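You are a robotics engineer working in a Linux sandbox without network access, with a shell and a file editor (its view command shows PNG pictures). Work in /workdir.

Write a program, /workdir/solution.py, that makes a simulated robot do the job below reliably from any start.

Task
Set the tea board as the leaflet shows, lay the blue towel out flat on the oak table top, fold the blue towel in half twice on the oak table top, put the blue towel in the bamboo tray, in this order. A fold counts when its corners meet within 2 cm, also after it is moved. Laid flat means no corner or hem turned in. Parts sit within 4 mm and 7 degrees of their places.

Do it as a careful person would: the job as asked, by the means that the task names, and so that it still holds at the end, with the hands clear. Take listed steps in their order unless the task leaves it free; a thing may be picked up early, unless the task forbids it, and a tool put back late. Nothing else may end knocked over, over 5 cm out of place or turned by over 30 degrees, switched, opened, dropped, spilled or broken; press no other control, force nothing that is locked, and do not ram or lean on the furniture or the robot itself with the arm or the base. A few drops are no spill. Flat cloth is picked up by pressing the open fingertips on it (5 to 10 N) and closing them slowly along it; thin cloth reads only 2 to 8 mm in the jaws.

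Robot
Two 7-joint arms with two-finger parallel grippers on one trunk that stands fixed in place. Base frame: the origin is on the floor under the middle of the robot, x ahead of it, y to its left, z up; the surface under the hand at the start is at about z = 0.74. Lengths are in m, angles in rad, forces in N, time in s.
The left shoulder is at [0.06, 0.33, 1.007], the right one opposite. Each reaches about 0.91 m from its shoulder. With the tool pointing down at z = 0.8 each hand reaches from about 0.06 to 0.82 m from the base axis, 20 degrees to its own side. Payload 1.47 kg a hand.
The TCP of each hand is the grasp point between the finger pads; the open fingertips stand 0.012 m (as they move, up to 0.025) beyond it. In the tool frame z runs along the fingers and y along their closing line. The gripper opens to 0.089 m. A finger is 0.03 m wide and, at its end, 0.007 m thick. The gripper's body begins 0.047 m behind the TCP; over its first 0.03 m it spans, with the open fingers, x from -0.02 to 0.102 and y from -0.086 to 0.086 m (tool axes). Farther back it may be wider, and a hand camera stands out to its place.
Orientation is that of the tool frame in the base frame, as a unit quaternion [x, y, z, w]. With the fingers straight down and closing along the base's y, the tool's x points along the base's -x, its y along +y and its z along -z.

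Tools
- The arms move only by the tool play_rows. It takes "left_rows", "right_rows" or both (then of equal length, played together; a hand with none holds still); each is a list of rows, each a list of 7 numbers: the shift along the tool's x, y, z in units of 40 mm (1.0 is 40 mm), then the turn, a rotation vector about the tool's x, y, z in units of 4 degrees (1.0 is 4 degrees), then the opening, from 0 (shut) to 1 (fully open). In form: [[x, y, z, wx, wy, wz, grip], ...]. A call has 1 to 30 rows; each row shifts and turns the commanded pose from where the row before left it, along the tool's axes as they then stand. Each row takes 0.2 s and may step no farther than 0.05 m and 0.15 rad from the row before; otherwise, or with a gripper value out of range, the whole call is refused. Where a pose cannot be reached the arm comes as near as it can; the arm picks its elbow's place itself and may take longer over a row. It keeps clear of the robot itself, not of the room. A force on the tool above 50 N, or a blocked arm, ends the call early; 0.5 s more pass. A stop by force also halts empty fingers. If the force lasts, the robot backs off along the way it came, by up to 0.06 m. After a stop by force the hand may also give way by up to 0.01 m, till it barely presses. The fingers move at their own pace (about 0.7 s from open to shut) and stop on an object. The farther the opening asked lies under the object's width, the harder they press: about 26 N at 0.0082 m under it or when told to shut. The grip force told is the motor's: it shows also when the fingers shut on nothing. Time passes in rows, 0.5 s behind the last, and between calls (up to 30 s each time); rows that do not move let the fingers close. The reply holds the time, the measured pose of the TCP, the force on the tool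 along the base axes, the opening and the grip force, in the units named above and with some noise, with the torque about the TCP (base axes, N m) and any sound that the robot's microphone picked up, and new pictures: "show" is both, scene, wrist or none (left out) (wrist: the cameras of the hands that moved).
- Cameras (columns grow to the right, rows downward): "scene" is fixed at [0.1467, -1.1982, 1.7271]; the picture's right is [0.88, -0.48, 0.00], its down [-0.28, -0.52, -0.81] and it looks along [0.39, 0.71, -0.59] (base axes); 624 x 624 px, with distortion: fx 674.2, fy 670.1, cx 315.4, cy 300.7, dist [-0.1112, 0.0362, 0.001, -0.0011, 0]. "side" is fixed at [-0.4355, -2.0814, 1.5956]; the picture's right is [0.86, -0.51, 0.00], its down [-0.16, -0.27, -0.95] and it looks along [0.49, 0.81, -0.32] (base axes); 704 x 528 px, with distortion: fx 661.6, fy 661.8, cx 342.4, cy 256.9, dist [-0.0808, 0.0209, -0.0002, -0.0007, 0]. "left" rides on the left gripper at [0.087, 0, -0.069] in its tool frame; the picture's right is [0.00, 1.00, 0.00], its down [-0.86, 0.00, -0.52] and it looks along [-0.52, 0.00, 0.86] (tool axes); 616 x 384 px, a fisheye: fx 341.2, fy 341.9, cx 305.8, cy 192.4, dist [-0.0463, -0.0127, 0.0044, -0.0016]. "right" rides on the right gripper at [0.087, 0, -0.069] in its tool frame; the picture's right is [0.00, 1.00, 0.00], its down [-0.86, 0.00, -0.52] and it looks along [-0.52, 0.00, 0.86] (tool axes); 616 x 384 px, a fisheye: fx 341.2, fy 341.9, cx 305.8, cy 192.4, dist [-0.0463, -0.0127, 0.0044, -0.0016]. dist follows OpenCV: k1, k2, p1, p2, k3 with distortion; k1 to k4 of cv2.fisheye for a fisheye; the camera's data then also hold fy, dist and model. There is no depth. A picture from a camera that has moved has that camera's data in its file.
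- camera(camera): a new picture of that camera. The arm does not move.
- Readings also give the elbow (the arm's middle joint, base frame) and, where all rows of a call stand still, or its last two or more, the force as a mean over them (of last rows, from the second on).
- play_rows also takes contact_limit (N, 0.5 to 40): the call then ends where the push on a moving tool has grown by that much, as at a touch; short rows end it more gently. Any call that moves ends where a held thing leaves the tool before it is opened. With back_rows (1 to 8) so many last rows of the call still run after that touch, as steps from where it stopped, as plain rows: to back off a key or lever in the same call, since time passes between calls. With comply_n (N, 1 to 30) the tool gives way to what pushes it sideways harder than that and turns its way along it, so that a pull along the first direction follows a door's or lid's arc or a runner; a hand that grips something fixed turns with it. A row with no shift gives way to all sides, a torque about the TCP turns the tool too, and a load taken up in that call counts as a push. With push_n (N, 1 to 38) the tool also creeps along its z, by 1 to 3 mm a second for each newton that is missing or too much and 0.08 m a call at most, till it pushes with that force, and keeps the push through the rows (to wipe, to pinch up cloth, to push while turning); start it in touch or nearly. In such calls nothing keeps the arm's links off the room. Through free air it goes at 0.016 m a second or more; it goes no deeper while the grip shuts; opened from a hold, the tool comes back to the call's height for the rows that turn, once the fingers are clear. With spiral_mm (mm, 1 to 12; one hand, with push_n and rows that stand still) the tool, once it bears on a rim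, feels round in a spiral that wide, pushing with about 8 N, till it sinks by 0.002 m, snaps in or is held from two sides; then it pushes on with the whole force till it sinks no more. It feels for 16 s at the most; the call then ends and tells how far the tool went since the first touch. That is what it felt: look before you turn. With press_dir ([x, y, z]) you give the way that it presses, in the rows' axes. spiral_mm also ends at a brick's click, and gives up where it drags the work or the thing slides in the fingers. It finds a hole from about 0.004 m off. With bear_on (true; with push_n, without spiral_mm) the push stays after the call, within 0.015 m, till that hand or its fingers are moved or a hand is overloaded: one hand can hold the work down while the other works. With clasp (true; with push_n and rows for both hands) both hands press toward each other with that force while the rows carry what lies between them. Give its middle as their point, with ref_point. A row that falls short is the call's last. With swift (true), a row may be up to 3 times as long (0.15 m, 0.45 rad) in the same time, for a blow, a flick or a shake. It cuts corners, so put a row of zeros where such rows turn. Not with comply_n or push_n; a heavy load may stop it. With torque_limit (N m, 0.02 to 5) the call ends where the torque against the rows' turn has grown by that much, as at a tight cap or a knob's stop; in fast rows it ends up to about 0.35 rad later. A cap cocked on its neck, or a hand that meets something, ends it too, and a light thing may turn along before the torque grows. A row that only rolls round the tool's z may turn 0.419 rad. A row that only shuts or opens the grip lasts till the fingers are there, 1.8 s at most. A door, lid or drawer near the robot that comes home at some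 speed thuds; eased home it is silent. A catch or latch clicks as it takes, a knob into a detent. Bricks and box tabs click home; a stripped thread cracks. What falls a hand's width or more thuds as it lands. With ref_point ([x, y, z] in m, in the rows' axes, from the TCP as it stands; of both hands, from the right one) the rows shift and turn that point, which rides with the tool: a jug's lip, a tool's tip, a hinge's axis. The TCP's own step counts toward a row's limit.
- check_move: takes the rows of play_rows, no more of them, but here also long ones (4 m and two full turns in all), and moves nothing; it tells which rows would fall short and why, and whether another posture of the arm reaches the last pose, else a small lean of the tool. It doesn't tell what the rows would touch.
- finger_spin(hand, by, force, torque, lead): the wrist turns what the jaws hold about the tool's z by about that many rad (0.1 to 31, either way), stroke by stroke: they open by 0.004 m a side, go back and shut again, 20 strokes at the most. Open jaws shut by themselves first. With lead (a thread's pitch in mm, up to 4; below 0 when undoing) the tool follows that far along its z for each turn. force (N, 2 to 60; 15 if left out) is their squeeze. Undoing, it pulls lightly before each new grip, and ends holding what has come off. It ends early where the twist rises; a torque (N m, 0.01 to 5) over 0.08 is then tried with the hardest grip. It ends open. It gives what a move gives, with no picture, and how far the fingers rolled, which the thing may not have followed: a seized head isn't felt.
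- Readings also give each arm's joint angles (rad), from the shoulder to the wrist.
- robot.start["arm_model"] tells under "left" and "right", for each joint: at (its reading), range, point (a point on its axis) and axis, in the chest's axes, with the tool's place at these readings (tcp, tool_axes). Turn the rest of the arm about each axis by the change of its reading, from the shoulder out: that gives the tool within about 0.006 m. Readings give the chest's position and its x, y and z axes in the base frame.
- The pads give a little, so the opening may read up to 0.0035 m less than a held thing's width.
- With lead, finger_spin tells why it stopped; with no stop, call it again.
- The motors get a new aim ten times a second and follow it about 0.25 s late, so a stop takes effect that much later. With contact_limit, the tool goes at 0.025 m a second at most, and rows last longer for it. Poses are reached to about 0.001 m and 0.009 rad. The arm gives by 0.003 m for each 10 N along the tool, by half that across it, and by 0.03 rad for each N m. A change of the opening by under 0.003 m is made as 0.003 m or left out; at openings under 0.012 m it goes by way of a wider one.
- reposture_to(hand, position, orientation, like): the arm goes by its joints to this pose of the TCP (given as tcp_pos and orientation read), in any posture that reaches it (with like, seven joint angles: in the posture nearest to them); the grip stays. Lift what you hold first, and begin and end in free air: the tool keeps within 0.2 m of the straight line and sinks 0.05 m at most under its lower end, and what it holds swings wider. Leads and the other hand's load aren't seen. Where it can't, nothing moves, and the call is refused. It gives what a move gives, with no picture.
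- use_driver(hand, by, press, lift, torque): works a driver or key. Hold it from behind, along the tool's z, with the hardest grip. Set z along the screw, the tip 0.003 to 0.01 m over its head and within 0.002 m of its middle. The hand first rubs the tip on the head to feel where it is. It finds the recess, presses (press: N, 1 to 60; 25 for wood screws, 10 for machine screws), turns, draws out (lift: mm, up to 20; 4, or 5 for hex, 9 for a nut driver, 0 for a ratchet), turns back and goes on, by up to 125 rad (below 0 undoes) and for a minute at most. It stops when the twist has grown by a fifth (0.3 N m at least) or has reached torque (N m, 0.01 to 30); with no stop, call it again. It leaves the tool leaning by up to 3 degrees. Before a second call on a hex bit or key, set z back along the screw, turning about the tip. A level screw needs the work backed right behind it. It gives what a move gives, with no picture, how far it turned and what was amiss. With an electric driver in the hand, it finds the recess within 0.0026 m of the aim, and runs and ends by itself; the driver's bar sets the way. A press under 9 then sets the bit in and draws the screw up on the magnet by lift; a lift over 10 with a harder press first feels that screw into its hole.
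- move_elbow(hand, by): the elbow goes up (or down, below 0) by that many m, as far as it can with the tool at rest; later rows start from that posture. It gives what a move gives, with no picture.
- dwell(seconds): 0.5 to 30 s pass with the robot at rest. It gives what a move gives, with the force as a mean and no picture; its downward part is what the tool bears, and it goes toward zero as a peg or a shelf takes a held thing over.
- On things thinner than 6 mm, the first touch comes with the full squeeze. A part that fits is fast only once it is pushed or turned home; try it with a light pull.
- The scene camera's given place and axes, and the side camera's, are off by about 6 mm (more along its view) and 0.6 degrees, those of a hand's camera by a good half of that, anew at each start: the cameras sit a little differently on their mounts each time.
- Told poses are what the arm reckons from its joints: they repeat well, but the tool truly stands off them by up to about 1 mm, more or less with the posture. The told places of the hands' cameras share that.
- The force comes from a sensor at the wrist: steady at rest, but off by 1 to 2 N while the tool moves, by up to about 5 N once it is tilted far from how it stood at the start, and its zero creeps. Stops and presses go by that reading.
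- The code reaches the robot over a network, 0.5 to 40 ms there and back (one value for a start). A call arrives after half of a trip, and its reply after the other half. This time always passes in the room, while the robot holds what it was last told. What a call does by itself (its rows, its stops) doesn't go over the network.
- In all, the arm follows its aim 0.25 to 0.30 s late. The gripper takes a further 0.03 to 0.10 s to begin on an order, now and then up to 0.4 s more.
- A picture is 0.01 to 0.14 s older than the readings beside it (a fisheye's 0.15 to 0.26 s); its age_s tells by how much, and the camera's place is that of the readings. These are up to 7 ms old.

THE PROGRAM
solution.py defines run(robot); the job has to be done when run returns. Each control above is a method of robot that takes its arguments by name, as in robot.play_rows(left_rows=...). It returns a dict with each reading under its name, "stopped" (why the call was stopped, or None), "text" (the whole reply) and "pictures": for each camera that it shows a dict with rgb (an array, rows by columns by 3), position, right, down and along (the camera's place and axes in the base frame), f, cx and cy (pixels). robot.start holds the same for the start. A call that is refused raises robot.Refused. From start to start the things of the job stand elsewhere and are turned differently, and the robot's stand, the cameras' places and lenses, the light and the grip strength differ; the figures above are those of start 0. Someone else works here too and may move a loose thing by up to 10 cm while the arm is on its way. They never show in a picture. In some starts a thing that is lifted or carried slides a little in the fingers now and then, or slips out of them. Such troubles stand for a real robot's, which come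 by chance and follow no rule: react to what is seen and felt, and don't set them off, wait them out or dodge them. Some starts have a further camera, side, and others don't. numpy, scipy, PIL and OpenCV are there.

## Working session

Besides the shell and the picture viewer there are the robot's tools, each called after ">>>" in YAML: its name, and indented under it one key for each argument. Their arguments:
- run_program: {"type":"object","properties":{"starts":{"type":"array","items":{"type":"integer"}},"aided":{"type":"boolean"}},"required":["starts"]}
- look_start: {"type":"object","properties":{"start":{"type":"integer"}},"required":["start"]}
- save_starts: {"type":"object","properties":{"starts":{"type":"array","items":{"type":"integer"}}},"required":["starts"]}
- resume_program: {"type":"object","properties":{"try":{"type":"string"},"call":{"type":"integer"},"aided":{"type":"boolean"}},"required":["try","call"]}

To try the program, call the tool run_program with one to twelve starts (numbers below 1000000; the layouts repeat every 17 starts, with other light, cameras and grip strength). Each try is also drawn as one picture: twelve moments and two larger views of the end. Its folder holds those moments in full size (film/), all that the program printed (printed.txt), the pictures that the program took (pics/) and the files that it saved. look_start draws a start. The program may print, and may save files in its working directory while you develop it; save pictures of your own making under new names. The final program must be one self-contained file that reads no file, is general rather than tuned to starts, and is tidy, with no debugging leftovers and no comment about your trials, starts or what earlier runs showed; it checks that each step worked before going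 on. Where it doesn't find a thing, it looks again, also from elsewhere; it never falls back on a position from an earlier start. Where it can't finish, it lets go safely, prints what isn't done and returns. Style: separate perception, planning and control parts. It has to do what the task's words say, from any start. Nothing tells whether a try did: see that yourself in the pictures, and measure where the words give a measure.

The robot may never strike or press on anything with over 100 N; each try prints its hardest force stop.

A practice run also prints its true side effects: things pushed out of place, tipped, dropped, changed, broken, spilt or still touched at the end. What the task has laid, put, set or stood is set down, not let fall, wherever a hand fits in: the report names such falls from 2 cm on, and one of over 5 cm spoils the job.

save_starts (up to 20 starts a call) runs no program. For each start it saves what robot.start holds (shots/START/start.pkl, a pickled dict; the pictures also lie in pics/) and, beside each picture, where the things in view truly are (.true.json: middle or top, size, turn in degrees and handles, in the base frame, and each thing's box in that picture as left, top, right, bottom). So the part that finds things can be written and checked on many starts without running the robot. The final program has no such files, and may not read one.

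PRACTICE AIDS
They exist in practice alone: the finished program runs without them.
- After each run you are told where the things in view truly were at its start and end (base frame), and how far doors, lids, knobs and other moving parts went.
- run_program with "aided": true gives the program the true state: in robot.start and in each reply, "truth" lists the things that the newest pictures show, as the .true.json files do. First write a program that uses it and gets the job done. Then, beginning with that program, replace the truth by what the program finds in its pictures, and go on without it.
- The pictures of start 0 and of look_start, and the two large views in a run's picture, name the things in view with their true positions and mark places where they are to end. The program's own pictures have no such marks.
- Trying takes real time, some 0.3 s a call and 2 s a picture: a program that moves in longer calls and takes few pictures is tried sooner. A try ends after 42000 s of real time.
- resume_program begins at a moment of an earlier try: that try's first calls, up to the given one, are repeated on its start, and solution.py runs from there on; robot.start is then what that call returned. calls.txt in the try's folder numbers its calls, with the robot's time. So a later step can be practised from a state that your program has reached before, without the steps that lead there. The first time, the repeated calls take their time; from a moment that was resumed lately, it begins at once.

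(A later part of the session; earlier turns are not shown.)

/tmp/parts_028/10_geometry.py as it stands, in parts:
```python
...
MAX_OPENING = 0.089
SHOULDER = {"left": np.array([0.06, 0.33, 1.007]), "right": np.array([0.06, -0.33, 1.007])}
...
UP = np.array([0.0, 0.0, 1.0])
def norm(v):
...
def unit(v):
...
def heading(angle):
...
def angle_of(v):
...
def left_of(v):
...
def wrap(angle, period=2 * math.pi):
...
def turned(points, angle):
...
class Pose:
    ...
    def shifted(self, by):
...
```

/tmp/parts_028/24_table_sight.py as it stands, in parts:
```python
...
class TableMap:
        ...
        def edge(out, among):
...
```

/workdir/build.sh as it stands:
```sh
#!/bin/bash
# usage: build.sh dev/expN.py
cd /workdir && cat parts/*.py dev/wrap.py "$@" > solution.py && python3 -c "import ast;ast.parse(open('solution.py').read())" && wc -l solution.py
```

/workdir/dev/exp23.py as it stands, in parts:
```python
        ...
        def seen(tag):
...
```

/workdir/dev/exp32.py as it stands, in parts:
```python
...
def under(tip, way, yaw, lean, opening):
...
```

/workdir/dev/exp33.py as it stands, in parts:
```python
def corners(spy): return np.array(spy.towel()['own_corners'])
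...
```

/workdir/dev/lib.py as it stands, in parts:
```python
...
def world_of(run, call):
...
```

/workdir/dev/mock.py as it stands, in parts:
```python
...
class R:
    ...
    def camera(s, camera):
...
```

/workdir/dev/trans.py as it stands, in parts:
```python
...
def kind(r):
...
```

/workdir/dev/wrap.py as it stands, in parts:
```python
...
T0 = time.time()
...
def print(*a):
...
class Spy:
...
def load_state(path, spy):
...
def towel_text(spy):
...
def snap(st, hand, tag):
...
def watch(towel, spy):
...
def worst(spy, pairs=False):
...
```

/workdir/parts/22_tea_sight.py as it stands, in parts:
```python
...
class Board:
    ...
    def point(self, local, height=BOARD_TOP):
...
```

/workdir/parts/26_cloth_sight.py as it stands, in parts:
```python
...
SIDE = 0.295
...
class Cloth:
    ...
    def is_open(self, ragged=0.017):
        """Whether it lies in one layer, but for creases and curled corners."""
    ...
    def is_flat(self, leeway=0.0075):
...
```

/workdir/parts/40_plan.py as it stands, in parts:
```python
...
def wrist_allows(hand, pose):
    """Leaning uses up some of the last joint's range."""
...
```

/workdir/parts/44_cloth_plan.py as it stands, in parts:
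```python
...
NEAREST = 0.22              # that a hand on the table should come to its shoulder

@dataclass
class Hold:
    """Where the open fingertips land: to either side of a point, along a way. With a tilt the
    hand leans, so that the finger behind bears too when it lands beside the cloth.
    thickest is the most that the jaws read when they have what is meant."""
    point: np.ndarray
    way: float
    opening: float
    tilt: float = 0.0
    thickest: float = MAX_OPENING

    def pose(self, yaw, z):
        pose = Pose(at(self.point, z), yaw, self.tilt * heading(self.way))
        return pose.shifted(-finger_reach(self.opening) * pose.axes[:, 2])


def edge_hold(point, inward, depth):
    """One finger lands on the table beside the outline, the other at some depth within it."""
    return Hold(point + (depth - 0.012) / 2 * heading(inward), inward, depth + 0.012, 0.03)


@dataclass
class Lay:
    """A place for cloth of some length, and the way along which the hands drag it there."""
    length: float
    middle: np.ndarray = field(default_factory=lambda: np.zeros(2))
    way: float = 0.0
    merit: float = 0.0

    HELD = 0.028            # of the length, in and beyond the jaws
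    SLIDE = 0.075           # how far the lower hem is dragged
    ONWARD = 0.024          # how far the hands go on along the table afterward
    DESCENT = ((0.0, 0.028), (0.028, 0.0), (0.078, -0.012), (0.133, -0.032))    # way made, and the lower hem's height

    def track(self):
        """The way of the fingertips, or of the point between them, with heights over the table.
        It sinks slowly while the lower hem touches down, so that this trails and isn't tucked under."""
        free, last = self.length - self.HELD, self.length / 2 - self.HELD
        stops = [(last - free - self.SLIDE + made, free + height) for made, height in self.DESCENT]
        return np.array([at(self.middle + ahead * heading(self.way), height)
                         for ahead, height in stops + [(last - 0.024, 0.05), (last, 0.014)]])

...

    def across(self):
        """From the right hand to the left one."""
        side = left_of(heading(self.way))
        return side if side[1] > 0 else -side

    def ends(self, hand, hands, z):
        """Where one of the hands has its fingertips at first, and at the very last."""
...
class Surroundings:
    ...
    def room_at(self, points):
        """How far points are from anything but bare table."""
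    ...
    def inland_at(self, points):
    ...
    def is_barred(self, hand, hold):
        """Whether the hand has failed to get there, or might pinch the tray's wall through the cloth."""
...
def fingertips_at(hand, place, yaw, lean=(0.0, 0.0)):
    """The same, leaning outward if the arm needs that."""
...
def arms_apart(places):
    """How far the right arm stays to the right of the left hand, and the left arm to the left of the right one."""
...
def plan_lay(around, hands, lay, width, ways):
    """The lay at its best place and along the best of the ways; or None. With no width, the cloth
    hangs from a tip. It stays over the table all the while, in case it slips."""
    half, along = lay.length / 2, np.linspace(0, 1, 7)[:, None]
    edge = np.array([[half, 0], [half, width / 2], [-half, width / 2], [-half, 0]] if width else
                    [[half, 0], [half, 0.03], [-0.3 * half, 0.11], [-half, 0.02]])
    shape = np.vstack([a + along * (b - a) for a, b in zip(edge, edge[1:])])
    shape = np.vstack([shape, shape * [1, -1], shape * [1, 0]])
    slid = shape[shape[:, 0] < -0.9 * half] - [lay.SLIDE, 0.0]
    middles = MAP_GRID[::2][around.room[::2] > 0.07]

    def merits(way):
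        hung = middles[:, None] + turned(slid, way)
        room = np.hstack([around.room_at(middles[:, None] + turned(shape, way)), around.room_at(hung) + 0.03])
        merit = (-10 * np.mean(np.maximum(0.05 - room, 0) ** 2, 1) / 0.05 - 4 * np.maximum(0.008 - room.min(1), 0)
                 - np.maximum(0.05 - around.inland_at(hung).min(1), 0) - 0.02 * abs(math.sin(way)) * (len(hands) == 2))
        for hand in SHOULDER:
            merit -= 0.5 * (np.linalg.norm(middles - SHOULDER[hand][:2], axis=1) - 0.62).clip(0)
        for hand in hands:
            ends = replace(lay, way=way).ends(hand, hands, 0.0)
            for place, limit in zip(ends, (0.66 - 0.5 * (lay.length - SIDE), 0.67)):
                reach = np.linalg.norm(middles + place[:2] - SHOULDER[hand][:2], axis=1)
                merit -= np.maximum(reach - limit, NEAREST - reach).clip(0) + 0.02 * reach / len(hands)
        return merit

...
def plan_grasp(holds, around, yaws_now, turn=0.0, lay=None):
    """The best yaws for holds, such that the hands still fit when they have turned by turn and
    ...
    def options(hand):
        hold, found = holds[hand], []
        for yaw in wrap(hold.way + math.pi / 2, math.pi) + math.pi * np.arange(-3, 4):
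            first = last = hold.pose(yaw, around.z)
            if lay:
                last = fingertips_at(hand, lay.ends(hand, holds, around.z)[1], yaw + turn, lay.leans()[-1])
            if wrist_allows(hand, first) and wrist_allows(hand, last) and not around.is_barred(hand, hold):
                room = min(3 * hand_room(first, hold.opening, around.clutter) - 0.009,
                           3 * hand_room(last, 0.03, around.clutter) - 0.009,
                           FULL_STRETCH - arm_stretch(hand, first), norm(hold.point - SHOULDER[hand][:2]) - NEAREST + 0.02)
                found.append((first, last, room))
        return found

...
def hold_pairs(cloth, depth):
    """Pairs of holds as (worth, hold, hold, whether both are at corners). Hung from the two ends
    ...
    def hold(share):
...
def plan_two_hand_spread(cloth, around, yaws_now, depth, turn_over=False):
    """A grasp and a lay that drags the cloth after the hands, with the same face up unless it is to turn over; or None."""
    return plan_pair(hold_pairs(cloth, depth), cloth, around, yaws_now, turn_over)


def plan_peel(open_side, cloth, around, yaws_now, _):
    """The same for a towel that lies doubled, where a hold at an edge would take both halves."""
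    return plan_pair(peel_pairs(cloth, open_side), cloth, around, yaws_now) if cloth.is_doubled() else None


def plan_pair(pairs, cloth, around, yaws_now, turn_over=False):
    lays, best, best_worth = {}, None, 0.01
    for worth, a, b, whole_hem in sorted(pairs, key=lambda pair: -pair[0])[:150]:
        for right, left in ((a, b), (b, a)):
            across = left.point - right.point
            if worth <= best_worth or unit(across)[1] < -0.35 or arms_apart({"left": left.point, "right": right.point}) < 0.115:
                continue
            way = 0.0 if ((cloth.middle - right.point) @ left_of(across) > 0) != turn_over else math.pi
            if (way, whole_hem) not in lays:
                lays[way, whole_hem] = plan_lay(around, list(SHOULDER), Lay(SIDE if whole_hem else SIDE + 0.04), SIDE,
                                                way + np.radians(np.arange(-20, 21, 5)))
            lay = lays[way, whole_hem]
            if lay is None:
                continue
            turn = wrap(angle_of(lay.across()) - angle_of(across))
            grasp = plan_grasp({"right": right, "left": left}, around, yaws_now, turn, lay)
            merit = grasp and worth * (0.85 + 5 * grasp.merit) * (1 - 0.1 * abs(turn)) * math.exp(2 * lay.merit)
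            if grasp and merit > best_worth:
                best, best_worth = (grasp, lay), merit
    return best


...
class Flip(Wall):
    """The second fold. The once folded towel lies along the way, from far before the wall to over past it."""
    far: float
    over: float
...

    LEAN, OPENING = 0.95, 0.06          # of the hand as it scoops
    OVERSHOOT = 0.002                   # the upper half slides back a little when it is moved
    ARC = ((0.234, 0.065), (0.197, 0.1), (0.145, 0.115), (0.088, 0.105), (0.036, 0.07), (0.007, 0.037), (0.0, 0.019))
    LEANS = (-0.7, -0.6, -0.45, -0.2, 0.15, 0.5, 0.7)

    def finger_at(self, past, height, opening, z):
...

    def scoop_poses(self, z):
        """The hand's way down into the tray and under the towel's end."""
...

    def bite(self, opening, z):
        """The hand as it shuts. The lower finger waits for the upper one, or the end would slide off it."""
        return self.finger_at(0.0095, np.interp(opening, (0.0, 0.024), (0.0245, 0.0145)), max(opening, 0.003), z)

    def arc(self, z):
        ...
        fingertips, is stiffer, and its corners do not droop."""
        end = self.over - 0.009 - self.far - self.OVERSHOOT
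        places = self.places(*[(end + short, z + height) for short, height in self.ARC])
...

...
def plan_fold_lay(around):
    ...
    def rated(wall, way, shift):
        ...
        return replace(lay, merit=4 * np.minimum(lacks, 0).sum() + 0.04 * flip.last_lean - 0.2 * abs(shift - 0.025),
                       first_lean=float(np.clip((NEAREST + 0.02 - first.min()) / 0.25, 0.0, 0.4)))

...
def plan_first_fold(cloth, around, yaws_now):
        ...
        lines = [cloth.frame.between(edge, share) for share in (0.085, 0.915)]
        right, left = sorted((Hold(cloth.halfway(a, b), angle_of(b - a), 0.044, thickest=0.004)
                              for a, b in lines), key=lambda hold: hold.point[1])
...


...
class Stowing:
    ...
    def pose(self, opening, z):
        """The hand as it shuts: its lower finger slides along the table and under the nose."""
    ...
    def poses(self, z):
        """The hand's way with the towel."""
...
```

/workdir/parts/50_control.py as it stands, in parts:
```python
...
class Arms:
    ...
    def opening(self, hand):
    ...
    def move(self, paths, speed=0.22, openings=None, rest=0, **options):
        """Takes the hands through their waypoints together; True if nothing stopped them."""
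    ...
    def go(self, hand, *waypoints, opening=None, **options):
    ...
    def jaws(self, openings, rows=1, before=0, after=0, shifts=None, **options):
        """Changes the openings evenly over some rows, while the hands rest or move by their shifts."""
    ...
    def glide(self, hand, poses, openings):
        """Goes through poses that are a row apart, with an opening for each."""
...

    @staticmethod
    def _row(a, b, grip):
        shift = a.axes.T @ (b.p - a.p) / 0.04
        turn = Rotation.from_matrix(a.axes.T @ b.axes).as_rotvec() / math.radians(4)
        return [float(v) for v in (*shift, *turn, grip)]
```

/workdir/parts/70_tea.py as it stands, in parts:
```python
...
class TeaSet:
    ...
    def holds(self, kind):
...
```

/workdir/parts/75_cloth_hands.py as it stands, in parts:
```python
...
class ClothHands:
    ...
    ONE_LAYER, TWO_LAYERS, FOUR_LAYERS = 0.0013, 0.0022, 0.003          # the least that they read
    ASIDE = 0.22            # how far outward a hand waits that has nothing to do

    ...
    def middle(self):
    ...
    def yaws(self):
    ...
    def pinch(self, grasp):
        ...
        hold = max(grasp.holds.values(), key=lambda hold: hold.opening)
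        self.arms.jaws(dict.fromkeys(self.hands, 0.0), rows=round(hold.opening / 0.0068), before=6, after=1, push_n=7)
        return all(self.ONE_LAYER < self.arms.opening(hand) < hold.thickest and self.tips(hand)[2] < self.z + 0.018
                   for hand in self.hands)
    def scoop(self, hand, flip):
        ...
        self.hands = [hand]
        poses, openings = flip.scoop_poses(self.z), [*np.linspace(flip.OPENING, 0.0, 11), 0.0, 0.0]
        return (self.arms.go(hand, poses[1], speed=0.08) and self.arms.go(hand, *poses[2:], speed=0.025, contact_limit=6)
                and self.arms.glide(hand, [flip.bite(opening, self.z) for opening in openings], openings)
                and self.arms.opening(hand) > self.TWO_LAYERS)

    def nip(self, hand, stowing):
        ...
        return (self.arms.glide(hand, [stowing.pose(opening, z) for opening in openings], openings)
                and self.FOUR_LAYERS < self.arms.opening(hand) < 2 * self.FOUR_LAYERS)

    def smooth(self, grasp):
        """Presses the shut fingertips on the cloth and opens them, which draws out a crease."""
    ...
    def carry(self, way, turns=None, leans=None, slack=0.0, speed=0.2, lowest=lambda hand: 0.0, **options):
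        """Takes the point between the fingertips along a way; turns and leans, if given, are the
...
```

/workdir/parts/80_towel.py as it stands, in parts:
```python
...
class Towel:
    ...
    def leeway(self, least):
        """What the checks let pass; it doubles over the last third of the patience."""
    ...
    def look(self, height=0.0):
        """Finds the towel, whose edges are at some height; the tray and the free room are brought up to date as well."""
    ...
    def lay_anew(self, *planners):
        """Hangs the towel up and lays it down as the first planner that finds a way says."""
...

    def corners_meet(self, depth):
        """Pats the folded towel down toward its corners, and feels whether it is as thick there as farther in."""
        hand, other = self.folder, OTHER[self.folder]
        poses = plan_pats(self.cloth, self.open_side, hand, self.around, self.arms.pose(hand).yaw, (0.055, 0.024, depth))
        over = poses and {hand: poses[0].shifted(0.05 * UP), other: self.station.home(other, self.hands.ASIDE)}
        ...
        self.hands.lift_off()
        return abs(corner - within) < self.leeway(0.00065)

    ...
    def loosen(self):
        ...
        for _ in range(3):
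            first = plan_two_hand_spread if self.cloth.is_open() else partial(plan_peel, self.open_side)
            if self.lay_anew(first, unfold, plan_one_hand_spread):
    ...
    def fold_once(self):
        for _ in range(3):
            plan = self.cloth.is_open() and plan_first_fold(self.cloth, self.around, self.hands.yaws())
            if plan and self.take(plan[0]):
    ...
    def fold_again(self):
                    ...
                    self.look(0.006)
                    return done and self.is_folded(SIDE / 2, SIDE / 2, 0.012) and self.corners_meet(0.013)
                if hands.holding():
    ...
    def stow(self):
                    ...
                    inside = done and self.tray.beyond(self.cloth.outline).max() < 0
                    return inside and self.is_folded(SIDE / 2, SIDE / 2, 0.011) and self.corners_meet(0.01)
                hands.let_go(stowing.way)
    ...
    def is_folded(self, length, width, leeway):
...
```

```bash
cd /workdir; cat dev/stk.py | head -30; python3 dev/stk.py 047 | cut -c1-220
```

```text
"""own corners relative to the frame corner (u along x-ish side, v along y-ish side), before and after pats"""
import sys, glob, re, json, numpy as np
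for run in sys.argv[1:]:
  for f in sorted(glob.glob(f'/workdir/runs/{run}_start*/log.txt')):
    L = open(f).read().split('\n')
    for i, l in enumerate(L):
        if l.startswith('CORNER'):
            parts = re.findall(r'\[\[.*?\]\]', l); F = np.array(json.loads(parts[0])); C0 = np.array(json.loads(parts[1]))
            c = np.array(json.loads(re.search(r'\[[^\[\]]*\]', l).group(0)))
            pr = [x for x in L[i:i + 8] if x.startswith('PROBE')]
            if not pr: continue
            C1 = np.array(json.loads(pr[0][pr[0].index('[['):]))
            k = np.argmin(np.linalg.norm(F - c, axis=1)); e = [F[k - 1] - c, F[(k + 1) % 4] - c]; e.sort(key=lambda v: -abs(v[0])); n = [np.linalg.norm(v) for v in e]
            S = np.sort(np.linalg.norm(np.roll(F, 1, 0) - F, axis=1))
            def show(C):
                D = 1000 * np.linalg.norm(C[:, None] - C, axis=-1).max()
                return 'D%4.1f ' % D + ' '.join('(%3.0f %3.0f %2.0f)' % (1000 * (p[:2] - c) @ e[0] / n[0], 1000 * (p[:2] - c) @ e[1] / n[1], 1000 * (p[2] - .74)) for p in C)
            h = [float(x.split('/')[0]) for x in pr[0].split() if '/' in x]
            print(f[-12:-8], l.split()[1], 'w%3.0f l%3.0f' % (1000 * n[0], 1000 * n[1]), show(C0), '|', show(C1), '|', ' '.join('%.1f' % (x - 5 * (l.split()[1] == '3')) for x in h))
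2256 2 w145 l154 D15.7 (  5   9  1) ( -1  10  2) (  1  -0 13) ( -1   6 12) | D13.9 (  5   9  1) ( -1  10  1) ( -0  -2  8) ( -3   6  9) | 3.7 4.3 3.8 3.6 3.4
2256 3 w146 l152 D11.6 (  4   6  6) ( -0   4  7) ( -0  -1 15) ( -1   8 16) | D11.5 (  5   6  6) (  1   5  7) (  1  -1 15) ( -1   9 15) | 3.4 4.1 4.0 3.8 3.4
2256 2 w147 l150 D16.2 ( -0   3 10) (  4   6  1) ( -3   8  1) (  1  -5  8) | D13.5 (  1   3  7) (  5   5  1) ( -2   7  1) (  0  -5  4) | 3.4 4.5 4.0 4.0 3.5
2256 3 w148 l145 D10.2 ( -0   1 14) (  4  -2  6) ( -0  -3  7) (  1  -9 12) | D10.1 (  1   1 13) (  4  -3  6) (  1  -3  7) (  2  -9 12) | 3.2 4.4 4.3 4.1 3.6
2292 2 w145 l149 D19.0 ( -1   1  1) ( -3  16  2) (  2  -0 11) ( -2   4 12) | D18.1 ( -1   1  1) ( -2  17  2) ( -1  -0  8) ( -3   5  8) | 3.1 4.1 3.7 3.7 3.6
2292 3 w146 l158 D29.3 (  0  -2  6) ( -1  10  7) (  5  -1 18) ( -2  25 17) | D28.1 (  1  -2  6) (  0  10  7) (  5  -1 17) ( -2  24 16) | 3.2 3.8 3.1 2.7 2.4
2292 2 w146 l155 D32.2 ( -1  13  1) (  2   3  1) ( -0  10 12) ( 30   6  1) | D32.0 ( -1  12  1) (  2  -1  1) ( -1  10  8) ( 30   6  1) | 3.6 3.4 3.0 3.0 2.6
2310 2 w149 l151 D23.9 ( 10  -1 14) (  5  16  1) (  2  15  2) (  6  -4 14) | D24.4 (  9  -4 10) (  6  16  1) (  3  15  2) (  6  -7  9) | 3.1 3.7 2.7 1.8 1.4
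2310 3 w147 l149 D13.9 (  4  -1 19) (  3   3  6) (  1   1  7) (  2  -4 18) | D13.6 (  4  -1 18) (  4   3  6) (  2   1  7) (  3  -5 17) | 2.3 3.7 3.5 3.3 3.4
2328 2 w145 l148 D13.7 (  2   7  1) ( -1  11  2) ( -1  -0  9) (  1  -0 10) | D14.0 (  3   5  1) ( -0  10  2) (  0  -1  8) (  2  -2  9) | 3.1 4.1 3.6 3.4 3.5
2328 3 w147 l151 D 8.2 ( -2   4  6) ( -2   6  8) ( -2  -0 12) (  0   4 14) | D 8.3 ( -1   4  6) ( -2   5  7) ( -1  -0 12) (  1   3 14) | 2.8 4.1 3.8 3.7 3.4
2328 2 w143 l149 D16.4 ( -2  -3 10) (  2  -0 14) ( -2  12  7) ( -0  13  8) | D16.2 ( -2  -4  8) ( -0  -1 11) ( -2  11  5) ( -1  12  7) | 3.2 3.9 3.7 3.3 3.1
2328 3 w144 l150 D 7.3 ( -1  -3 14) (  1   0 15) ( -2   3 10) ( -1   2 12) | D 6.7 ( -1  -3 13) (  2   0 14) ( -1   3 10) ( -0   2 11) | 2.9 3.9 4.1 3.5 3.3
2346 2 w146 l152 D21.4 (  5  17  1) ( -1  21  1) (  2  -0  4) (  0   7 10) | D23.2 (  5  17  1) ( -1  21  2) (  2  -2  2) (  0   5  7) | 3.1 3.3 2.8 2.2 1.5
2346 3 w149 l151 D13.6 (  1  10  6) ( -2  13  7) (  2   1 14) (  1  10 16) | D12.7 (  3   9  6) (  0  12  7) (  4   0 12) (  2   9 15) | 3.2 3.7 3.2 2.9 2.6
2400 2 w143 l154 D19.7 (  1  19  3) ( -0  16  8) (  0   1 11) (  9   8  9) | D17.2 (  1  17  1) ( -1  15  6) ( -2   1  7) (  5   7  7) | 2.7 3.4 2.8 2.6 2.1
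2400 3 w145 l151 D11.3 (  2   7  6) (  1   4 12) (  2  -1 14) (  7   5 14) | D10.7 (  3   7  6) (  2   4 12) (  2  -1 13) (  7   6 14) | 2.6 3.6 3.3 3.1 2.8
2419 2 w147 l152 D15.0 (  0   7  1) (  4  11  3) (  5  -1 12) (  9  13 10) | D14.5 (  0   7  1) (  3  11  3) (  4  -1 11) (  6  11 10) | 3.4 4.1 3.6 3.3 2.7
2419 3 w143 l153 D13.6 ( -5   6  6) ( -3   8  8) ( -1  -1 17) (  1   9 17) | D12.8 ( -4   6  6) ( -2   8  8) ( -0  -1 16) (  2  10 16) | 3.3 4.5 4.0 3.5 3.2
2438 2 w147 l152 D23.3 (  9  -3  8) (  6  19  1) ( -1  15  1) (  3  -0 10) | D23.7 (  9  -5  6) (  6  18  1) ( -2  14  1) (  3  -3  7) | 3.3 3.7 2.8 2.2 1.5
2438 3 w145 l152 D14.8 (  2   1 19) (  1   8  6) ( -4   4  7) ( -0   1 19) | D13.2 (  3   1 18) (  2   6  6) ( -3   4  7) ( -0  -0 17) | 3.1 3.9 3.6 3.7 3.4
```

```bash
cd /workdir; python3 - <<'E'
import re
def sub(path, old, new, count=1):
    s = open(path).read(); assert s.count(old) >= 1, (path, old); assert count != 1 or s.count(old) == 1, (path, old, s.count(old)); open(path, 'w').write(s.replace(old, new))
P, H, T = 'parts/44_cloth_plan.py', 'parts/75_cloth_hands.py', 'parts/80_towel.py'
# holds
sub(P, '''    thickest is the most that the jaws read when they have what is meant."""''',
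 '''    thickest is the most that the jaws read when they have what is meant; from the opening eased on,
    they shut without pressing down, so that the ridge between them does not topple."""''')
sub(P, '''    thickest: float = MAX_OPENING
''', '''    thickest: float = MAX_OPENING
    eased: float = 0.0
''')
sub(P, "0.044, thickest=0.004)", "0.044, thickest=0.004, eased=0.019)")
# lays
sub(P, '''    """A place for cloth of some length, and the way along which the hands drag it there."""
    length: float
    middle: np.ndarray = field(default_factory=lambda: np.zeros(2))
    way: float = 0.0
    merit: float = 0.0

    HELD = 0.028            # of the length, in and beyond the jaws
    SLIDE = 0.075           # how far the lower hem is dragged
    ONWARD = 0.024          # how far the hands go on along the table afterward
''', '''    """A place for cloth of some length, and the way along which the hands drag it there."""
    length: float
    middle: np.ndarray = field(default_factory=lambda: np.zeros(2))
    way: float = 0.0
    merit: float = 0.0

    WAYS = (0.0, math.pi)   # about which two hands can lay it
    HELD = 0.028            # of the length, in and beyond the jaws
    SLIDE = 0.075           # how far the lower hem is dragged
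    ONWARD = 0.024          # how far the hands go on along the table afterward
''')
sub(P, '''    def across(self):
        """From the right hand''', '''    @staticmethod
    def rate_start(around, hung):
        """The room at places that the lower hem first hangs over, and their merit. It stays over the table in case it slips."""
        return around.room_at(hung) + 0.03, -np.maximum(0.05 - around.inland_at(hung).min(1), 0)

    def across(self):
        """From the right hand''')
sub(P, '''@dataclass
class Grasp:''', '''@dataclass
class CombLay(Lay):
    """A lay that draws the lower hem up over the table's near edge, which turns out what is tucked under."""

    WAYS = (0.0,)
    DESCENT = ((0.0, 0.028), (0.005, -0.055), (0.09, -0.085), (0.215, -0.217))

    @staticmethod
    def rate_start(around, hung):
        return around.room_at(hung) + 0.085, -3 * abs(around.inland_at(hung) + 0.03).max(1)

    def leans(self):
        """The fingers point back at first if the arms would be cramped otherwise."""
        nearest = min(norm((self.ends(hand, SHOULDER, 0.0)[0] - SHOULDER[hand])[:2]) for hand in SHOULDER)
        return [-share * cramped_lean(nearest) * heading(self.way) for share in (1, 1, 0.5, 0, 0, 0)]


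def cramped_lean(reach):
    """How far a hand has to lean toward its shoulder, for a place so near to that."""
    return float(np.clip((NEAREST + 0.02 - reach) / 0.25, 0.0, 0.4))


@dataclass
class Grasp:''')
sub(P, "first_lean=float(np.clip((NEAREST + 0.02 - first.min()) / 0.25, 0.0, 0.4)))", "first_lean=cramped_lean(first.min()))")
sub(P, '''    hangs from a tip. It stays over the table all the while, in case it slips."""''', '''    hangs from a tip."""''')
sub(P, '''        hung = middles[:, None] + turned(slid, way)
        room = np.hstack([around.room_at(middles[:, None] + turned(shape, way)), around.room_at(hung) + 0.03])
        merit = (-10 * np.mean(np.maximum(0.05 - room, 0) ** 2, 1) / 0.05 - 4 * np.maximum(0.008 - room.min(1), 0)
                 - np.maximum(0.05 - around.inland_at(hung).min(1), 0) - 0.02 * abs(math.sin(way)) * (len(hands) == 2))
''', '''        room, merit = lay.rate_start(around, middles[:, None] + turned(slid, way))
        room = np.hstack([room, around.room_at(middles[:, None] + turned(shape, way))])
        merit -= (10 * np.mean(np.maximum(0.05 - room, 0) ** 2, 1) / 0.05 + 4 * np.maximum(0.008 - room.min(1), 0)
                  + 0.02 * abs(math.sin(way)) * (len(hands) == 2))
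''')
sub(P, '''            first = last = hold.pose(yaw, around.z)
            if lay:
                last = fingertips_at(hand, lay.ends(hand, holds, around.z)[1], yaw + turn, lay.leans()[-1])
            if wrist_allows(hand, first) and wrist_allows(hand, last) and not around.is_barred(hand, hold):
''', '''            first = hung = last = hold.pose(yaw, around.z)
            if lay:
                hung, last = (fingertips_at(hand, lay.ends(hand, holds, around.z)[k], yaw + turn, lay.leans()[k]) for k in (0, -1))
            if all(wrist_allows(hand, pose) for pose in (first, hung, last)) and not around.is_barred(hand, hold):
''')
sub(P, '''    return plan_pair(hold_pairs(cloth, depth), cloth, around, yaws_now, turn_over)
''', '''    return plan_pair(hold_pairs(cloth, depth), cloth, around, yaws_now, turn_over=turn_over)


def plan_combing(cloth, around, yaws_now, depth):
    """The same for a towel that is nearly open; the corner that looks shortest is drawn over the table's edge."""
    def trails(a, b):
        gaps, far = cloth.frame.gaps, np.linalg.norm(cloth.frame.corners - (a.point + b.point) / 2, axis=1) > 0.75 * SIDE
        return gaps[far].max(initial=0.0) > gaps.max() - 0.004

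    pairs = [(worth, a, b, True) for worth, a, b, whole_hem in hold_pairs(cloth, depth) if whole_hem and cloth.frame and trails(a, b)]
    return plan_pair(pairs, cloth, around, yaws_now, CombLay)
''')
sub(P, "def plan_pair(pairs, cloth, around, yaws_now, turn_over=False):", "def plan_pair(pairs, cloth, around, yaws_now, kind=Lay, turn_over=False):")
sub(P, '''            if worth <= best_worth or unit(across)[1] < -0.35 or arms_apart({"left": left.point, "right": right.point}) < 0.115:
                continue
            way = 0.0 if ((cloth.middle - right.point) @ left_of(across) > 0) != turn_over else math.pi
''', '''            way = 0.0 if ((cloth.middle - right.point) @ left_of(across) > 0) != turn_over else math.pi
            if (worth <= best_worth or way not in kind.WAYS or unit(across)[1] < -0.35
                    or arms_apart({"left": left.point, "right": right.point}) < 0.115):
                continue
''')
sub(P, "list(SHOULDER), Lay(SIDE if whole_hem", "list(SHOULDER), kind(SIDE if whole_hem")
# flip
sub(P, '''    OVERSHOOT = 0.002                   # the upper half slides back a little when it is moved
''', '''    HELD = 0.003                        # of the end, beyond the fingertips
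''')
sub(P, "end = self.over - 0.009 - self.far - self.OVERSHOOT", "end = self.over - self.HELD - self.far")
sub(P, '''    def bite(self, opening, z):
        """The hand as it shuts. The lower finger waits for the upper one, or the end would slide off it."""
        return self.finger_at(0.0095, np.interp(opening, (0.0, 0.024), (0.0245, 0.0145)), max(opening, 0.003), z)
''', '''    def bite(self, z, again):
        """The poses and openings of the hand as it shuts. The lower finger waits for the upper one, or the end
        would slide off it. An end that has stood on edge between them is lifted before they shut again."""
        if again:
            openings = [0.016, 0.028, 0.028, 0.028, *np.linspace(0.028, 0.0, 6), 0.0, 0.0]
            heights = np.interp(range(len(openings)), (1, 3), (0.0245, 0.032))
        else:
            openings = [*np.linspace(self.OPENING, 0.0, 11), 0.0, 0.0]
            heights = np.interp(openings, (0.0, 0.024), (0.0245, 0.0145))
        return [self.finger_at(0.0095, height, max(opening, 0.003), z) for opening, height in zip(openings, heights)], openings
''')
sub(H, '''        poses, openings = flip.scoop_poses(self.z), [*np.linspace(flip.OPENING, 0.0, 11), 0.0, 0.0]
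        return (self.arms.go(hand, poses[1], speed=0.08) and self.arms.go(hand, *poses[2:], speed=0.025, contact_limit=6)
                and self.arms.glide(hand, [flip.bite(opening, self.z) for opening in openings], openings)
                and self.arms.opening(hand) > self.TWO_LAYERS)
''', '''        poses = flip.scoop_poses(self.z)
        if not (self.arms.go(hand, poses[1], speed=0.08) and self.arms.go(hand, *poses[2:], speed=0.025, contact_limit=6)):
            return False
        for again in (False, True):
            if self.arms.glide(hand, *flip.bite(self.z, again)) and self.arms.opening(hand) < self.ON_EDGE:
                return self.arms.opening(hand) > self.TWO_LAYERS
        return False
''')
sub(H, '''    ASIDE = 0.22 ''', '''    ON_EDGE = 0.006         # and the least when cloth stands crosswise between them
    ASIDE = 0.22 ''')
sub(H, "self.FOUR_LAYERS < self.arms.opening(hand) < 2 * self.FOUR_LAYERS)", "self.FOUR_LAYERS < self.arms.opening(hand) < self.ON_EDGE)")
sub(H, '''        self.arms.jaws(dict.fromkeys(self.hands, 0.0), rows=round(hold.opening / 0.0068), before=6, after=1, push_n=7)
''', '''        self.arms.jaws(dict.fromkeys(self.hands, hold.eased), rows=round((hold.opening - hold.eased) / 0.0068), before=6, after=1, push_n=7)
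        if hold.eased:
            self.arms.move({hand: [self.arms.pose(hand).shifted(0.0055 * UP)] for hand in self.hands}, speed=0.03)
            self.arms.jaws(dict.fromkeys(self.hands, 0.0), rows=3, after=1)
''')
# towel
sub(T, "(0.055, 0.024, depth))", "(0.055, 0.024, 0.01))")
sub(T, "def corners_meet(self, depth):", "def corners_meet(self):")
sub(T, "return abs(corner - within) < self.leeway(0.00065)", "return within - corner < self.leeway(0.0004)")
sub(T, "self.corners_meet(0.013)", "self.corners_meet()")
sub(T, "self.is_folded(SIDE / 2, SIDE / 2, 0.011) and self.corners_meet(0.01)", "self.is_folded(SIDE / 2, SIDE / 2, 0.009) and self.corners_meet()")
sub(T, "first = plan_two_hand_spread if self.cloth.is_open() else", "first = plan_two_hand_spread if self.cloth.area > 0.7 * SIDE ** 2 else")
sub(T, "plan = self.cloth.is_open() and plan_first_fold", "plan = self.cloth.is_flat(self.leeway(0.0075) + 0.001) and plan_first_fold")
E
cat > dev/exp37.py <<'E'
def run(robot):
    spy = Spy(robot); spy.n = 161; spy.cloth = True
    st, tea, towel = load_state('/workdir/runs/047_start2382/state/161.pkl', spy)
    watch(towel, spy); H = towel.hands
    try:
        towel.look()
        lay_down = H.lay_down
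        def staged(lay, speed):
            if not isinstance(lay, CombLay): return lay_down(lay, speed)
            track, leans = lay.track() + st.z * UP, lay.leans()
            print('edge', towel.around.inland_at(track[:, :2]), track)
            for a, b in ((0, 2), (2, 4), (4, 6)):
                ok = H.carry(track[a:b], leans=leans[a:b], slack=0.004 * (a == 0), speed=speed); print('   stage', b, ok, towel_text(spy))
                robot.camera(camera='scene'); snap(st, 'right', 'comb')
                if not ok: return False
            return True
        H.lay_down = staged
        print('COMB', towel.lay_anew(plan_combing))
        done = []
        while not towel.cloth.is_flat() and len(done) < 2 and towel.smooth(0.0075, done): pass
        if towel.cloth.is_flat(): print('FOLD1', towel.fold_once(), worst(spy, True))
    except Exception as e:
        print(traceback.format_exc())
    print('real', time.time() - T0)
E
cat > /tmp/t.py <<'E'
exec(open('/workdir/dev/lib.py').read())
import time
for run, call in (('047_start2382',161),('047_start2382',179),('047_start2364',249),('047_start2400',234),('047_start2274',207),('045_start2220',229),('045_start2220',256),('047_start2310',None),('047_start2457',None),('047_start2256',None),('047_start2419',None),('047_start2438',None),('047_start2346',None),('047_start2328',None),('047_start2292',None)):
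    calls = [call] if call else [int(l.split()[2]) for l in open(f'/workdir/runs/{run}/log.txt') if l.startswith('LOOK') and 'open 1 flat' in l][:2]
    for call in calls:
        around, tray, board, cloth, d = world_of(run, call); t = time.time()
        p = plan_combing(cloth, around, d['yaw'], .036)
        print(run, int(run[9:]) % 17, call, np.round(cloth.frame.gaps * 1000), cloth.frame.corners[cloth.frame.gaps.argmax()].round(2), cloth.middle.round(2), '%.1fs' % (time.time() - t), end=' ')
        if p:
            g, lay = p; print({h: (k.point.round(2).tolist(), round(g.yaws[h] + g.turn, 1)) for h, k in g.holds.items()}, 'turn %.2f' % g.turn, lay.middle.round(3), round(math.degrees(lay.way)), 'merit %.3f' % lay.merit, 'start', lay.track()[0].round(3), 'lean %.2f' % norm(lay.leans()[0]))
        else: print(None)
E
python3 /tmp/t.py
```

```text
047_start2382 2 161 [ 3.  3.  2. 13.] [0.64 0.2 ] [0.49 0.06] 0.4s None
047_start2382 2 179 [ 4.  0. 14.  4.] [0.5  0.16] [0.36 0.01] 0.3s {'right': ([0.24, -0.13], np.float64(-1.5)), 'left': ([0.48, -0.13], np.float64(4.6))} turn 1.57 [0.38  0.015] 0 merit -0.031 start [0.158 0.015 0.295] lean 0.08
047_start2364 1 249 [ 1. 36.  7.  5.] [ 0.59 -0.13] [0.46 0.03] 0.4s None
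047_start2400 3 234 [3. 5. 6. 3.] [0.67 0.16] [0.48 0.24] 0.5s None
047_start2274 13 207 [ 2.  4.  1. 11.] [0.45 0.19] [0.59 0.03] 0.2s {'right': ([0.72, -0.09], np.float64(-1.6)), 'left': ([0.73, 0.15], np.float64(4.7))} turn 0.05 [0.52  0.005] 0 merit -0.038 start [0.298 0.005 0.295] lean 0.00
045_start2220 10 229 [31.  2.  5.  3.] [0.37 0.16] [0.52 0.02] 0.7s None
045_start2220 10 256 [25.  2.  7.  3.] [0.38 0.18] [0.53 0.03] 0.7s None
047_start2310 15 165 [5. 6. 2. 6.] [0.41 0.18] [0.56 0.03] 0.4s {'right': ([0.7, -0.09], np.float64(-4.7)), 'left': ([0.7, 0.16], np.float64(1.1))} turn 0.01 [0.48 0.05] 0 merit -0.033 start [0.258 0.05  0.295] lean 0.00
047_start2310 15 183 [7. 3. 3. 3.] [ 0.3  -0.13] [0.45 0.02] 0.3s {'right': ([0.58, -0.1], np.float64(-1.6)), 'left': ([0.59, 0.15], np.float64(4.7))} turn 0.02 [0.48 0.05] 0 merit -0.036 start [0.258 0.05  0.295] lean 0.00
047_start2457 9 158 [4. 9. 3. 4.] [ 0.55 -0.05] [0.42 0.11] 0.4s None
047_start2457 9 165 [2. 3. 3. 3.] [0.58 0.23] [0.42 0.1 ] 0.3s {'right': ([0.54, -0.03], np.float64(-1.5)), 'left': ([0.56, 0.21], np.float64(4.8))} turn 0.09 [0.43  0.085] 0 merit -0.070 start [0.208 0.085 0.295] lean 0.18
047_start2256 12 156 [4. 0. 3. 6.] [0.46 0.28] [0.55 0.09] 0.4s None
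047_start2256 12 163 [4. 1. 1. 6.] [0.47 0.27] [0.56 0.09] 0.5s None
047_start2419 5 228 [13.  4.  1.  8.] [0.33 0.01] [0.49 0.13] 0.3s None
047_start2419 5 235 [12.  4.  1.  6.] [0.34 0.02] [0.51 0.13] 0.3s None
047_start2438 7 185 [5. 7. 1. 6.] [ 0.54 -0.05] [0.39 0.1 ] 0.2s {'right': ([0.52, -0.02], np.float64(-1.8)), 'left': ([0.53, 0.22], np.float64(4.7))} turn 0.04 [0.43 0.1 ] 0 merit -0.123 start [0.208 0.1   0.295] lean 0.22
047_start2438 7 203 [4. 8. 0. 4.] [ 0.54 -0.04] [0.4 0.1] 0.2s None
047_start2346 0 164 [6. 3. 4. 6.] [ 0.45 -0.16] [ 0.6  -0.03] 0.4s None
047_start2346 0 176 [5. 3. 5. 7.] [0.46 0.12] [ 0.6  -0.03] 0.4s None
047_start2328 16 152 [0. 4. 3. 6.] [0.72 0.16] [0.57 0.01] 0.4s None
047_start2328 16 284 [20.  4.  8.  3.] [ 0.26 -0.12] [ 0.42 -0.  ] 0.2s {'right': ([0.53, -0.15], np.float64(-1.4)), 'left': ([0.57, 0.09], np.float64(4.9))} turn 0.17 [0.48  0.015] 0 merit -0.035 start [0.258 0.015 0.295] lean 0.00
047_start2292 14 168 [1. 5. 2. 4.] [ 0.26 -0.09] [0.41 0.05] 0.1s {'right': ([0.54, -0.07], np.float64(-1.6)), 'left': ([0.54, 0.18], np.float64(4.7))} turn -0.01 [0.43  0.045] 0 merit -0.032 start [0.208 0.045 0.295] lean 0.07
047_start2292 14 330 [5. 4. 2. 4.] [ 0.36 -0.06] [0.51 0.08] 0.3s {'right': ([0.64, -0.02], np.float64(-1.3)), 'left': ([0.65, 0.21], np.float64(4.7))} turn 0.01 [0.43  0.045] 0 merit -0.031 start [0.208 0.045 0.295] lean 0.07
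```

```bash
cd /workdir; cat > /tmp/t.py <<'E'
exec(open('/workdir/dev/lib.py').read())
for run, call in (('047_start2382',161),('047_start2364',249),('047_start2400',234),('045_start2220',229),('047_start2457',158),('047_start2256',156),('047_start2419',228),('047_start2346',164),('047_start2328',152),('047_start2438',203)):
        around, tray, board, cloth, d = world_of(run, call)
        lay = plan_lay(around, list(SHOULDER), CombLay(SIDE), SIDE, np.radians(np.arange(-20, 21, 5)))
        print(run, int(run[9:]) % 17, call, np.round(cloth.frame.gaps * 1000), cloth.frame.corners.round(2).tolist(), lay and (lay.middle.round(3), round(lay.merit, 3), round(math.degrees(lay.way))))
        def trails(a, b):
            gaps, far = cloth.frame.gaps, np.linalg.norm(cloth.frame.corners - (a.point + b.point) / 2, axis=1) > 0.75 * SIDE
            return gaps[far].max(initial=0.0) > gaps.max() - 0.004
        pairs = sorted([(worth, a, b) for worth, a, b, w in hold_pairs(cloth, .036) if w and trails(a, b)], key=lambda p: -p[0]); seen = []
        for worth, a, b in pairs:
            m = (a.point + b.point) / 2
            if any(norm(m - s) < .05 for s in seen): continue
            seen.append(m)
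            for right, left in ((a, b), (b, a)):
                across = left.point - right.point
                if (cloth.middle - right.point) @ left_of(across) > 0 and lay:
                    turn = wrap(angle_of(lay.across()) - angle_of(across))
                    print('    worth %.2f' % worth, right.point.round(2), left.point.round(2), 'across %.2f apart %.3f' % (unit(across)[1], arms_apart({"left": left.point, "right": right.point})), 'reach', [round(norm(k.point - SHOULDER[h][:2]), 2) for h, k in (('right', right), ('left', left))],
                          [bool(plan_grasp(hh, around, d['yaw'], turn, lay)) for hh in ({'right': right}, {'left': left}, {'right': right, 'left': left})], bool(plan_grasp({'right': right, 'left': left}, around, d['yaw'])))
E
python3 /tmp/t.py
```

```text
047_start2382 2 161 [ 3.  3.  2. 13.] [[0.34, 0.2], [0.35, -0.09], [0.63, -0.09], [0.64, 0.2]] (array([0.38 , 0.015]), np.float64(-0.037), 0)
    worth 0.97 [0.36 0.18] [ 0.36 -0.07] across -1.00 apart -0.147 reach [0.59, 0.5] [True, False, True] True
    worth 0.96 [ 0.37 -0.08] [ 0.61 -0.08] across -0.00 apart 0.144 reach [0.4, 0.69] [True, False, False] False
047_start2364 1 249 [ 1. 36.  7.  5.] [[0.32, -0.11], [0.59, -0.13], [0.6, 0.17], [0.33, 0.17]] (array([0.48 , 0.035]), np.float64(-0.056), 0)
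    worth 0.88 [0.58 0.15] [0.34 0.15] across 0.01 apart 0.167 reach [0.71, 0.33] [False, True, False] False
    worth 0.85 [0.33 0.14] [ 0.32 -0.09] across -1.00 apart -0.130 reach [0.54, 0.49] [True, True, True] True
047_start2400 3 234 [3. 5. 6. 3.] [[0.29, 0.33], [0.4, 0.05], [0.67, 0.16], [0.56, 0.42]] (array([0.37, 0.2 ]), np.float64(-0.212), 0)
    worth 0.96 [0.31 0.31] [0.41 0.08] across -0.93 apart -0.170 reach [0.69, 0.43] [True, False, True] True
    worth 0.95 [0.54 0.41] [0.32 0.33] across -0.36 apart 0.138 reach [0.88, 0.26] [False, False, False] False
    worth 0.87 [0.42 0.08] [0.64 0.16] across 0.35 apart 0.139 reach [0.54, 0.6] [False, True, False] False
    worth 0.85 [0.64 0.17] [0.55 0.4 ] across 0.93 apart 0.251 reach [0.77, 0.5] [False, True, False] False
045_start2220 10 229 [31.  2.  5.  3.] [[0.37, 0.16], [0.38, -0.13], [0.67, -0.11], [0.66, 0.18]] (array([0.43 , 0.025]), np.float64(-0.034), 0)
    worth 0.96 [ 0.4  -0.12] [ 0.65 -0.1 ] across 0.06 apart 0.158 reach [0.4, 0.73] [True, False, False] False
    worth 0.92 [ 0.66 -0.09] [0.65 0.16] across 1.00 apart 0.254 reach [0.64, 0.62] [False, True, False] False
047_start2457 9 158 [4. 9. 3. 4.] [[0.26, -0.03], [0.55, -0.05], [0.58, 0.23], [0.29, 0.27]] (array([0.43 , 0.085]), np.float64(-0.068), 0)
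    worth 0.95 [0.3  0.25] [ 0.27 -0.01] across -1.00 apart -0.156 reach [0.62, 0.4] [False, True, False] True
    worth 0.92 [0.55 0.22] [0.31 0.25] across 0.13 apart 0.201 reach [0.74, 0.26] [False, True, False] False
047_start2256 12 156 [4. 0. 3. 6.] [[0.38, -0.01], [0.65, -0.09], [0.72, 0.18], [0.46, 0.28]] (array([0.43, 0.06]), np.float64(-0.055), 0)
    worth 0.97 [0.46 0.25] [0.4  0.01] across -0.96 apart -0.221 reach [0.71, 0.46] [False, True, False] False
    worth 0.94 [ 0.4 -0. ] [ 0.64 -0.07] across -0.29 apart 0.075 reach [0.48, 0.7] [True, False, False] False
    worth 0.86 [0.7  0.17] [0.48 0.26] across 0.35 apart 0.204 reach [0.82, 0.42] [False, False, False] False
    worth 0.84 [ 0.65 -0.07] [0.71 0.16] across 0.96 apart 0.240 reach [0.64, 0.67] [False, True, False] False
047_start2419 5 228 [13.  4.  1.  8.] [[0.33, 0.01], [0.6, -0.05], [0.65, 0.24], [0.37, 0.3]] (array([0.38, 0.08]), np.float64(-0.1), 0)
    worth 0.71 [0.63 0.23] [0.4  0.28] across 0.21 apart 0.198 reach [0.8, 0.34] [False, False, False] False
    worth 0.70 [ 0.59 -0.02] [0.64 0.22] across 0.98 apart 0.246 reach [0.62, 0.59] [False, True, False] False
047_start2346 0 164 [6. 3. 4. 6.] [[0.45, -0.16], [0.74, -0.18], [0.75, 0.11], [0.46, 0.12]] (array([ 0.53 , -0.045]), np.float64(-0.04), 0)
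    worth 0.95 [0.48 0.1 ] [ 0.46 -0.14] across -1.00 apart -0.168 reach [0.6, 0.62] [True, True, True] True
    worth 0.95 [ 0.48 -0.15] [ 0.72 -0.16] across -0.04 apart 0.137 reach [0.45, 0.82] [True, False, False] False
    worth 0.94 [0.73 0.1 ] [0.49 0.11] across 0.05 apart 0.142 reach [0.8, 0.48] [False, True, False] False
    worth 0.94 [ 0.73 -0.15] [0.74 0.09] across 1.00 apart 0.237 reach [0.69, 0.72] [True, False, False] False
047_start2328 16 152 [0. 4. 3. 6.] [[0.42, 0.15], [0.42, -0.13], [0.72, -0.13], [0.72, 0.16]] (array([0.48 , 0.015]), np.float64(-0.034), 0)
    worth 0.96 [0.44 0.13] [ 0.44 -0.11] across -1.00 apart -0.158 reach [0.6, 0.58] [True, True, True] True
    worth 0.95 [ 0.45 -0.12] [ 0.69 -0.12] across 0.01 apart 0.143 reach [0.44, 0.78] [True, False, False] False
    worth 0.93 [0.69 0.15] [0.44 0.14] across -0.03 apart 0.145 reach [0.79, 0.43] [False, True, False] False
    worth 0.92 [ 0.7  -0.11] [0.71 0.14] across 1.00 apart 0.246 reach [0.68, 0.67] [False, True, False] False
047_start2438 7 203 [4. 8. 0. 4.] [[0.25, -0.05], [0.54, -0.04], [0.54, 0.25], [0.25, 0.25]] (array([0.43, 0.1 ]), np.float64(-0.124), 0)
    worth 0.85 [0.27 0.23] [ 0.27 -0.02] across -1.00 apart -0.130 reach [0.6, 0.41] [True, True, True] True
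    worth 0.84 [0.52 0.24] [0.28 0.24] across 0.00 apart 0.191 reach [0.73, 0.23] [False, False, False] False
```

```bash
cd /workdir; python3 - <<'E'
def sub(path, old, new, count=1):
    s = open(path).read(); assert s.count(old) == 1, (path, old, s.count(old)); open(path, 'w').write(s.replace(old, new))
P = 'parts/44_cloth_plan.py'
s = open(P).read(); a = s.index('def plan_combing'); b = s.index('def plan_peel')
s = s[:a] + '''def plan_combing(cloth, around, yaws_now, depth):
    """The same for a towel that is nearly open. The corner that looks shortest is drawn over the
    table's edge, or else the towel gets a quarter turn, after which that may be done."""
    def use(a, b):
        gaps, trailing = cloth.frame.gaps, np.linalg.norm(cloth.frame.corners - (a + b) / 2, axis=1) > 0.75 * SIDE
        return 1.0 if gaps[trailing].max(initial=0.0) > gaps.max() - 0.004 else 0.3 * (abs(unit(a - b)[0]) > 0.7)

    pairs = [(worth * use(a.point, b.point), a, b, True) for worth, a, b, whole_hem in hold_pairs(cloth, depth) if whole_hem and cloth.frame]
    return plan_pair(pairs, cloth, around, yaws_now, CombLay)


''' + s[b:]
open(P, 'w').write(s)
E
sed -i 's/161/179/g' dev/exp37.py; ./build.sh dev/exp37.py; grep -n '^17[6-9] \|^18[01] ' runs/047_start2382/trace.txt | cut -c1-150; sed -n '175,183p' runs/047_start2382/calls.txt
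```

```text
2718 solution.py
229:176 t=317.9 real=1650 flatten/jaws/_call  | l [0.2475, 0.1432, 0.7658] F[1.4, 0.7, 4.2] op0.0000 M[-0.1, 0.0, 0.01] ff21 q 0.7 -0.2 0.1 3.0 0.0 0.
231:177 t=319.3 real=1657 flatten/lift_off/_call  | l [0.2468, 0.1438, 0.8239] F[0.0, 0.2, -0.3] op0.0000 M[-0.05, -0.01, 0.02] ff21 q 0.7 -0.5 0.1 2.
233:178 t=324.9 real=1672 view_of/travel/_call  | l [0.3605, 0.4483, 1.0222] F[0.2, 0.6, -0.1] op0.0000 M[-0.1, 0.04, 0.02] ff21 q 0.4 -0.7 -0.6 2.4 -
235:179 camera pics/212_right.png look/view_of/view
236:180 t=328.5 real=1683 approach/travel/_call  | l [0.3602, 0.55, 1.0395] F[0.3, 0.4, 0.3] op0.0000 M[-0.07, 0.04, 0.02] ff22 q 0.4 -0.6 -0.8 2.2 -0
238:181 t=329.7 real=1687 smooth_hem/across/_call  | r [0.1978, -0.0902, 0.7935] F[0.1, -0.3, -0.1] op0.0000 M[0.05, 0.03, 0.01] ff21 q 1.1 -0.3 -0.1 
175 316.0 s play_rows
176 317.9 s play_rows
177 319.3 s play_rows
178 324.9 s play_rows
179 324.9 s camera
180 328.5 s play_rows
181 329.7 s play_rows
182 331.9 s play_rows
183 333.9 s play_rows
```

>>> resume_program:
  try: "047_start2382"
  call: 179
  aided: true

```text
start 2382: the program ran to its end; ended at 403 s after 49 calls; force stops 0; side effects: none; picture: runs/048_start2382/film.png
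truly, at the start (base frame, m): tea board middle [0.482, -0.299, 0.748], turned -89.0 degrees; clay teapot middle [0.297, -0.469, 0.772], turned -54.0 degrees; tea infuser middle [0.273, -0.253, 0.759], turned -122.0 degrees; teapot lid middle [0.305, -0.344, 0.756], turned -88.0 degrees; tea cup middle [0.198, -0.107, 0.76], turned -62.0 degrees; tea cup middle [0.443, -0.119, 0.76], turned 63.0 degrees; tea cup middle [0.278, -0.062, 0.76], turned 103.0 degrees; tea cup middle [0.342, -0.154, 0.76], turned -90.0 degrees; blue towel middle [0.38, 0.051, 0.759], its own corners [[0.415, 0.106, 0.749], [0.419, -0.016, 0.741], [0.364, -0.002, 0.757], [0.368, 0.187, 0.741]], 29% lying open; oak table top top [0.515, -0.04, 0.74], turned -90.0 degrees; cloth tray top [0.33, 0.31, 0.745], turned -90.0 degrees; bamboo tray middle [0.33, 0.31, 0.751], turned -90.0 degrees; tea set leaflet middle [0.707, -0.315, 0.873], turned -94.0 degrees
truly, at the end (base frame, m): tea board middle [0.482, -0.299, 0.748], turned -89.0 degrees; clay teapot middle [0.481, -0.23, 0.784], turned -88.0 degrees; tea infuser middle [0.481, -0.231, 0.799], turned -125.0 degrees; teapot lid middle [0.481, -0.231, 0.827], turned -88.0 degrees; tea cup middle [0.447, -0.322, 0.772], turned -92.0 degrees; tea cup middle [0.52, -0.386, 0.772], turned 62.0 degrees; tea cup middle [0.447, -0.387, 0.772], turned 103.0 degrees; tea cup middle [0.519, -0.32, 0.772], turned -90.0 degrees; blue towel middle [0.387, 0.013, 0.742], its own corners [[0.518, 0.153, 0.741], [0.522, -0.13, 0.741], [0.253, -0.131, 0.741], [0.257, 0.161, 0.741]], 90% lying open; oak table top top [0.515, -0.04, 0.74], turned -90.0 degrees; cloth tray top [0.33, 0.31, 0.745], turned -90.0 degrees; bamboo tray middle [0.33, 0.31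, 0.751], turned -90.0 degrees
```

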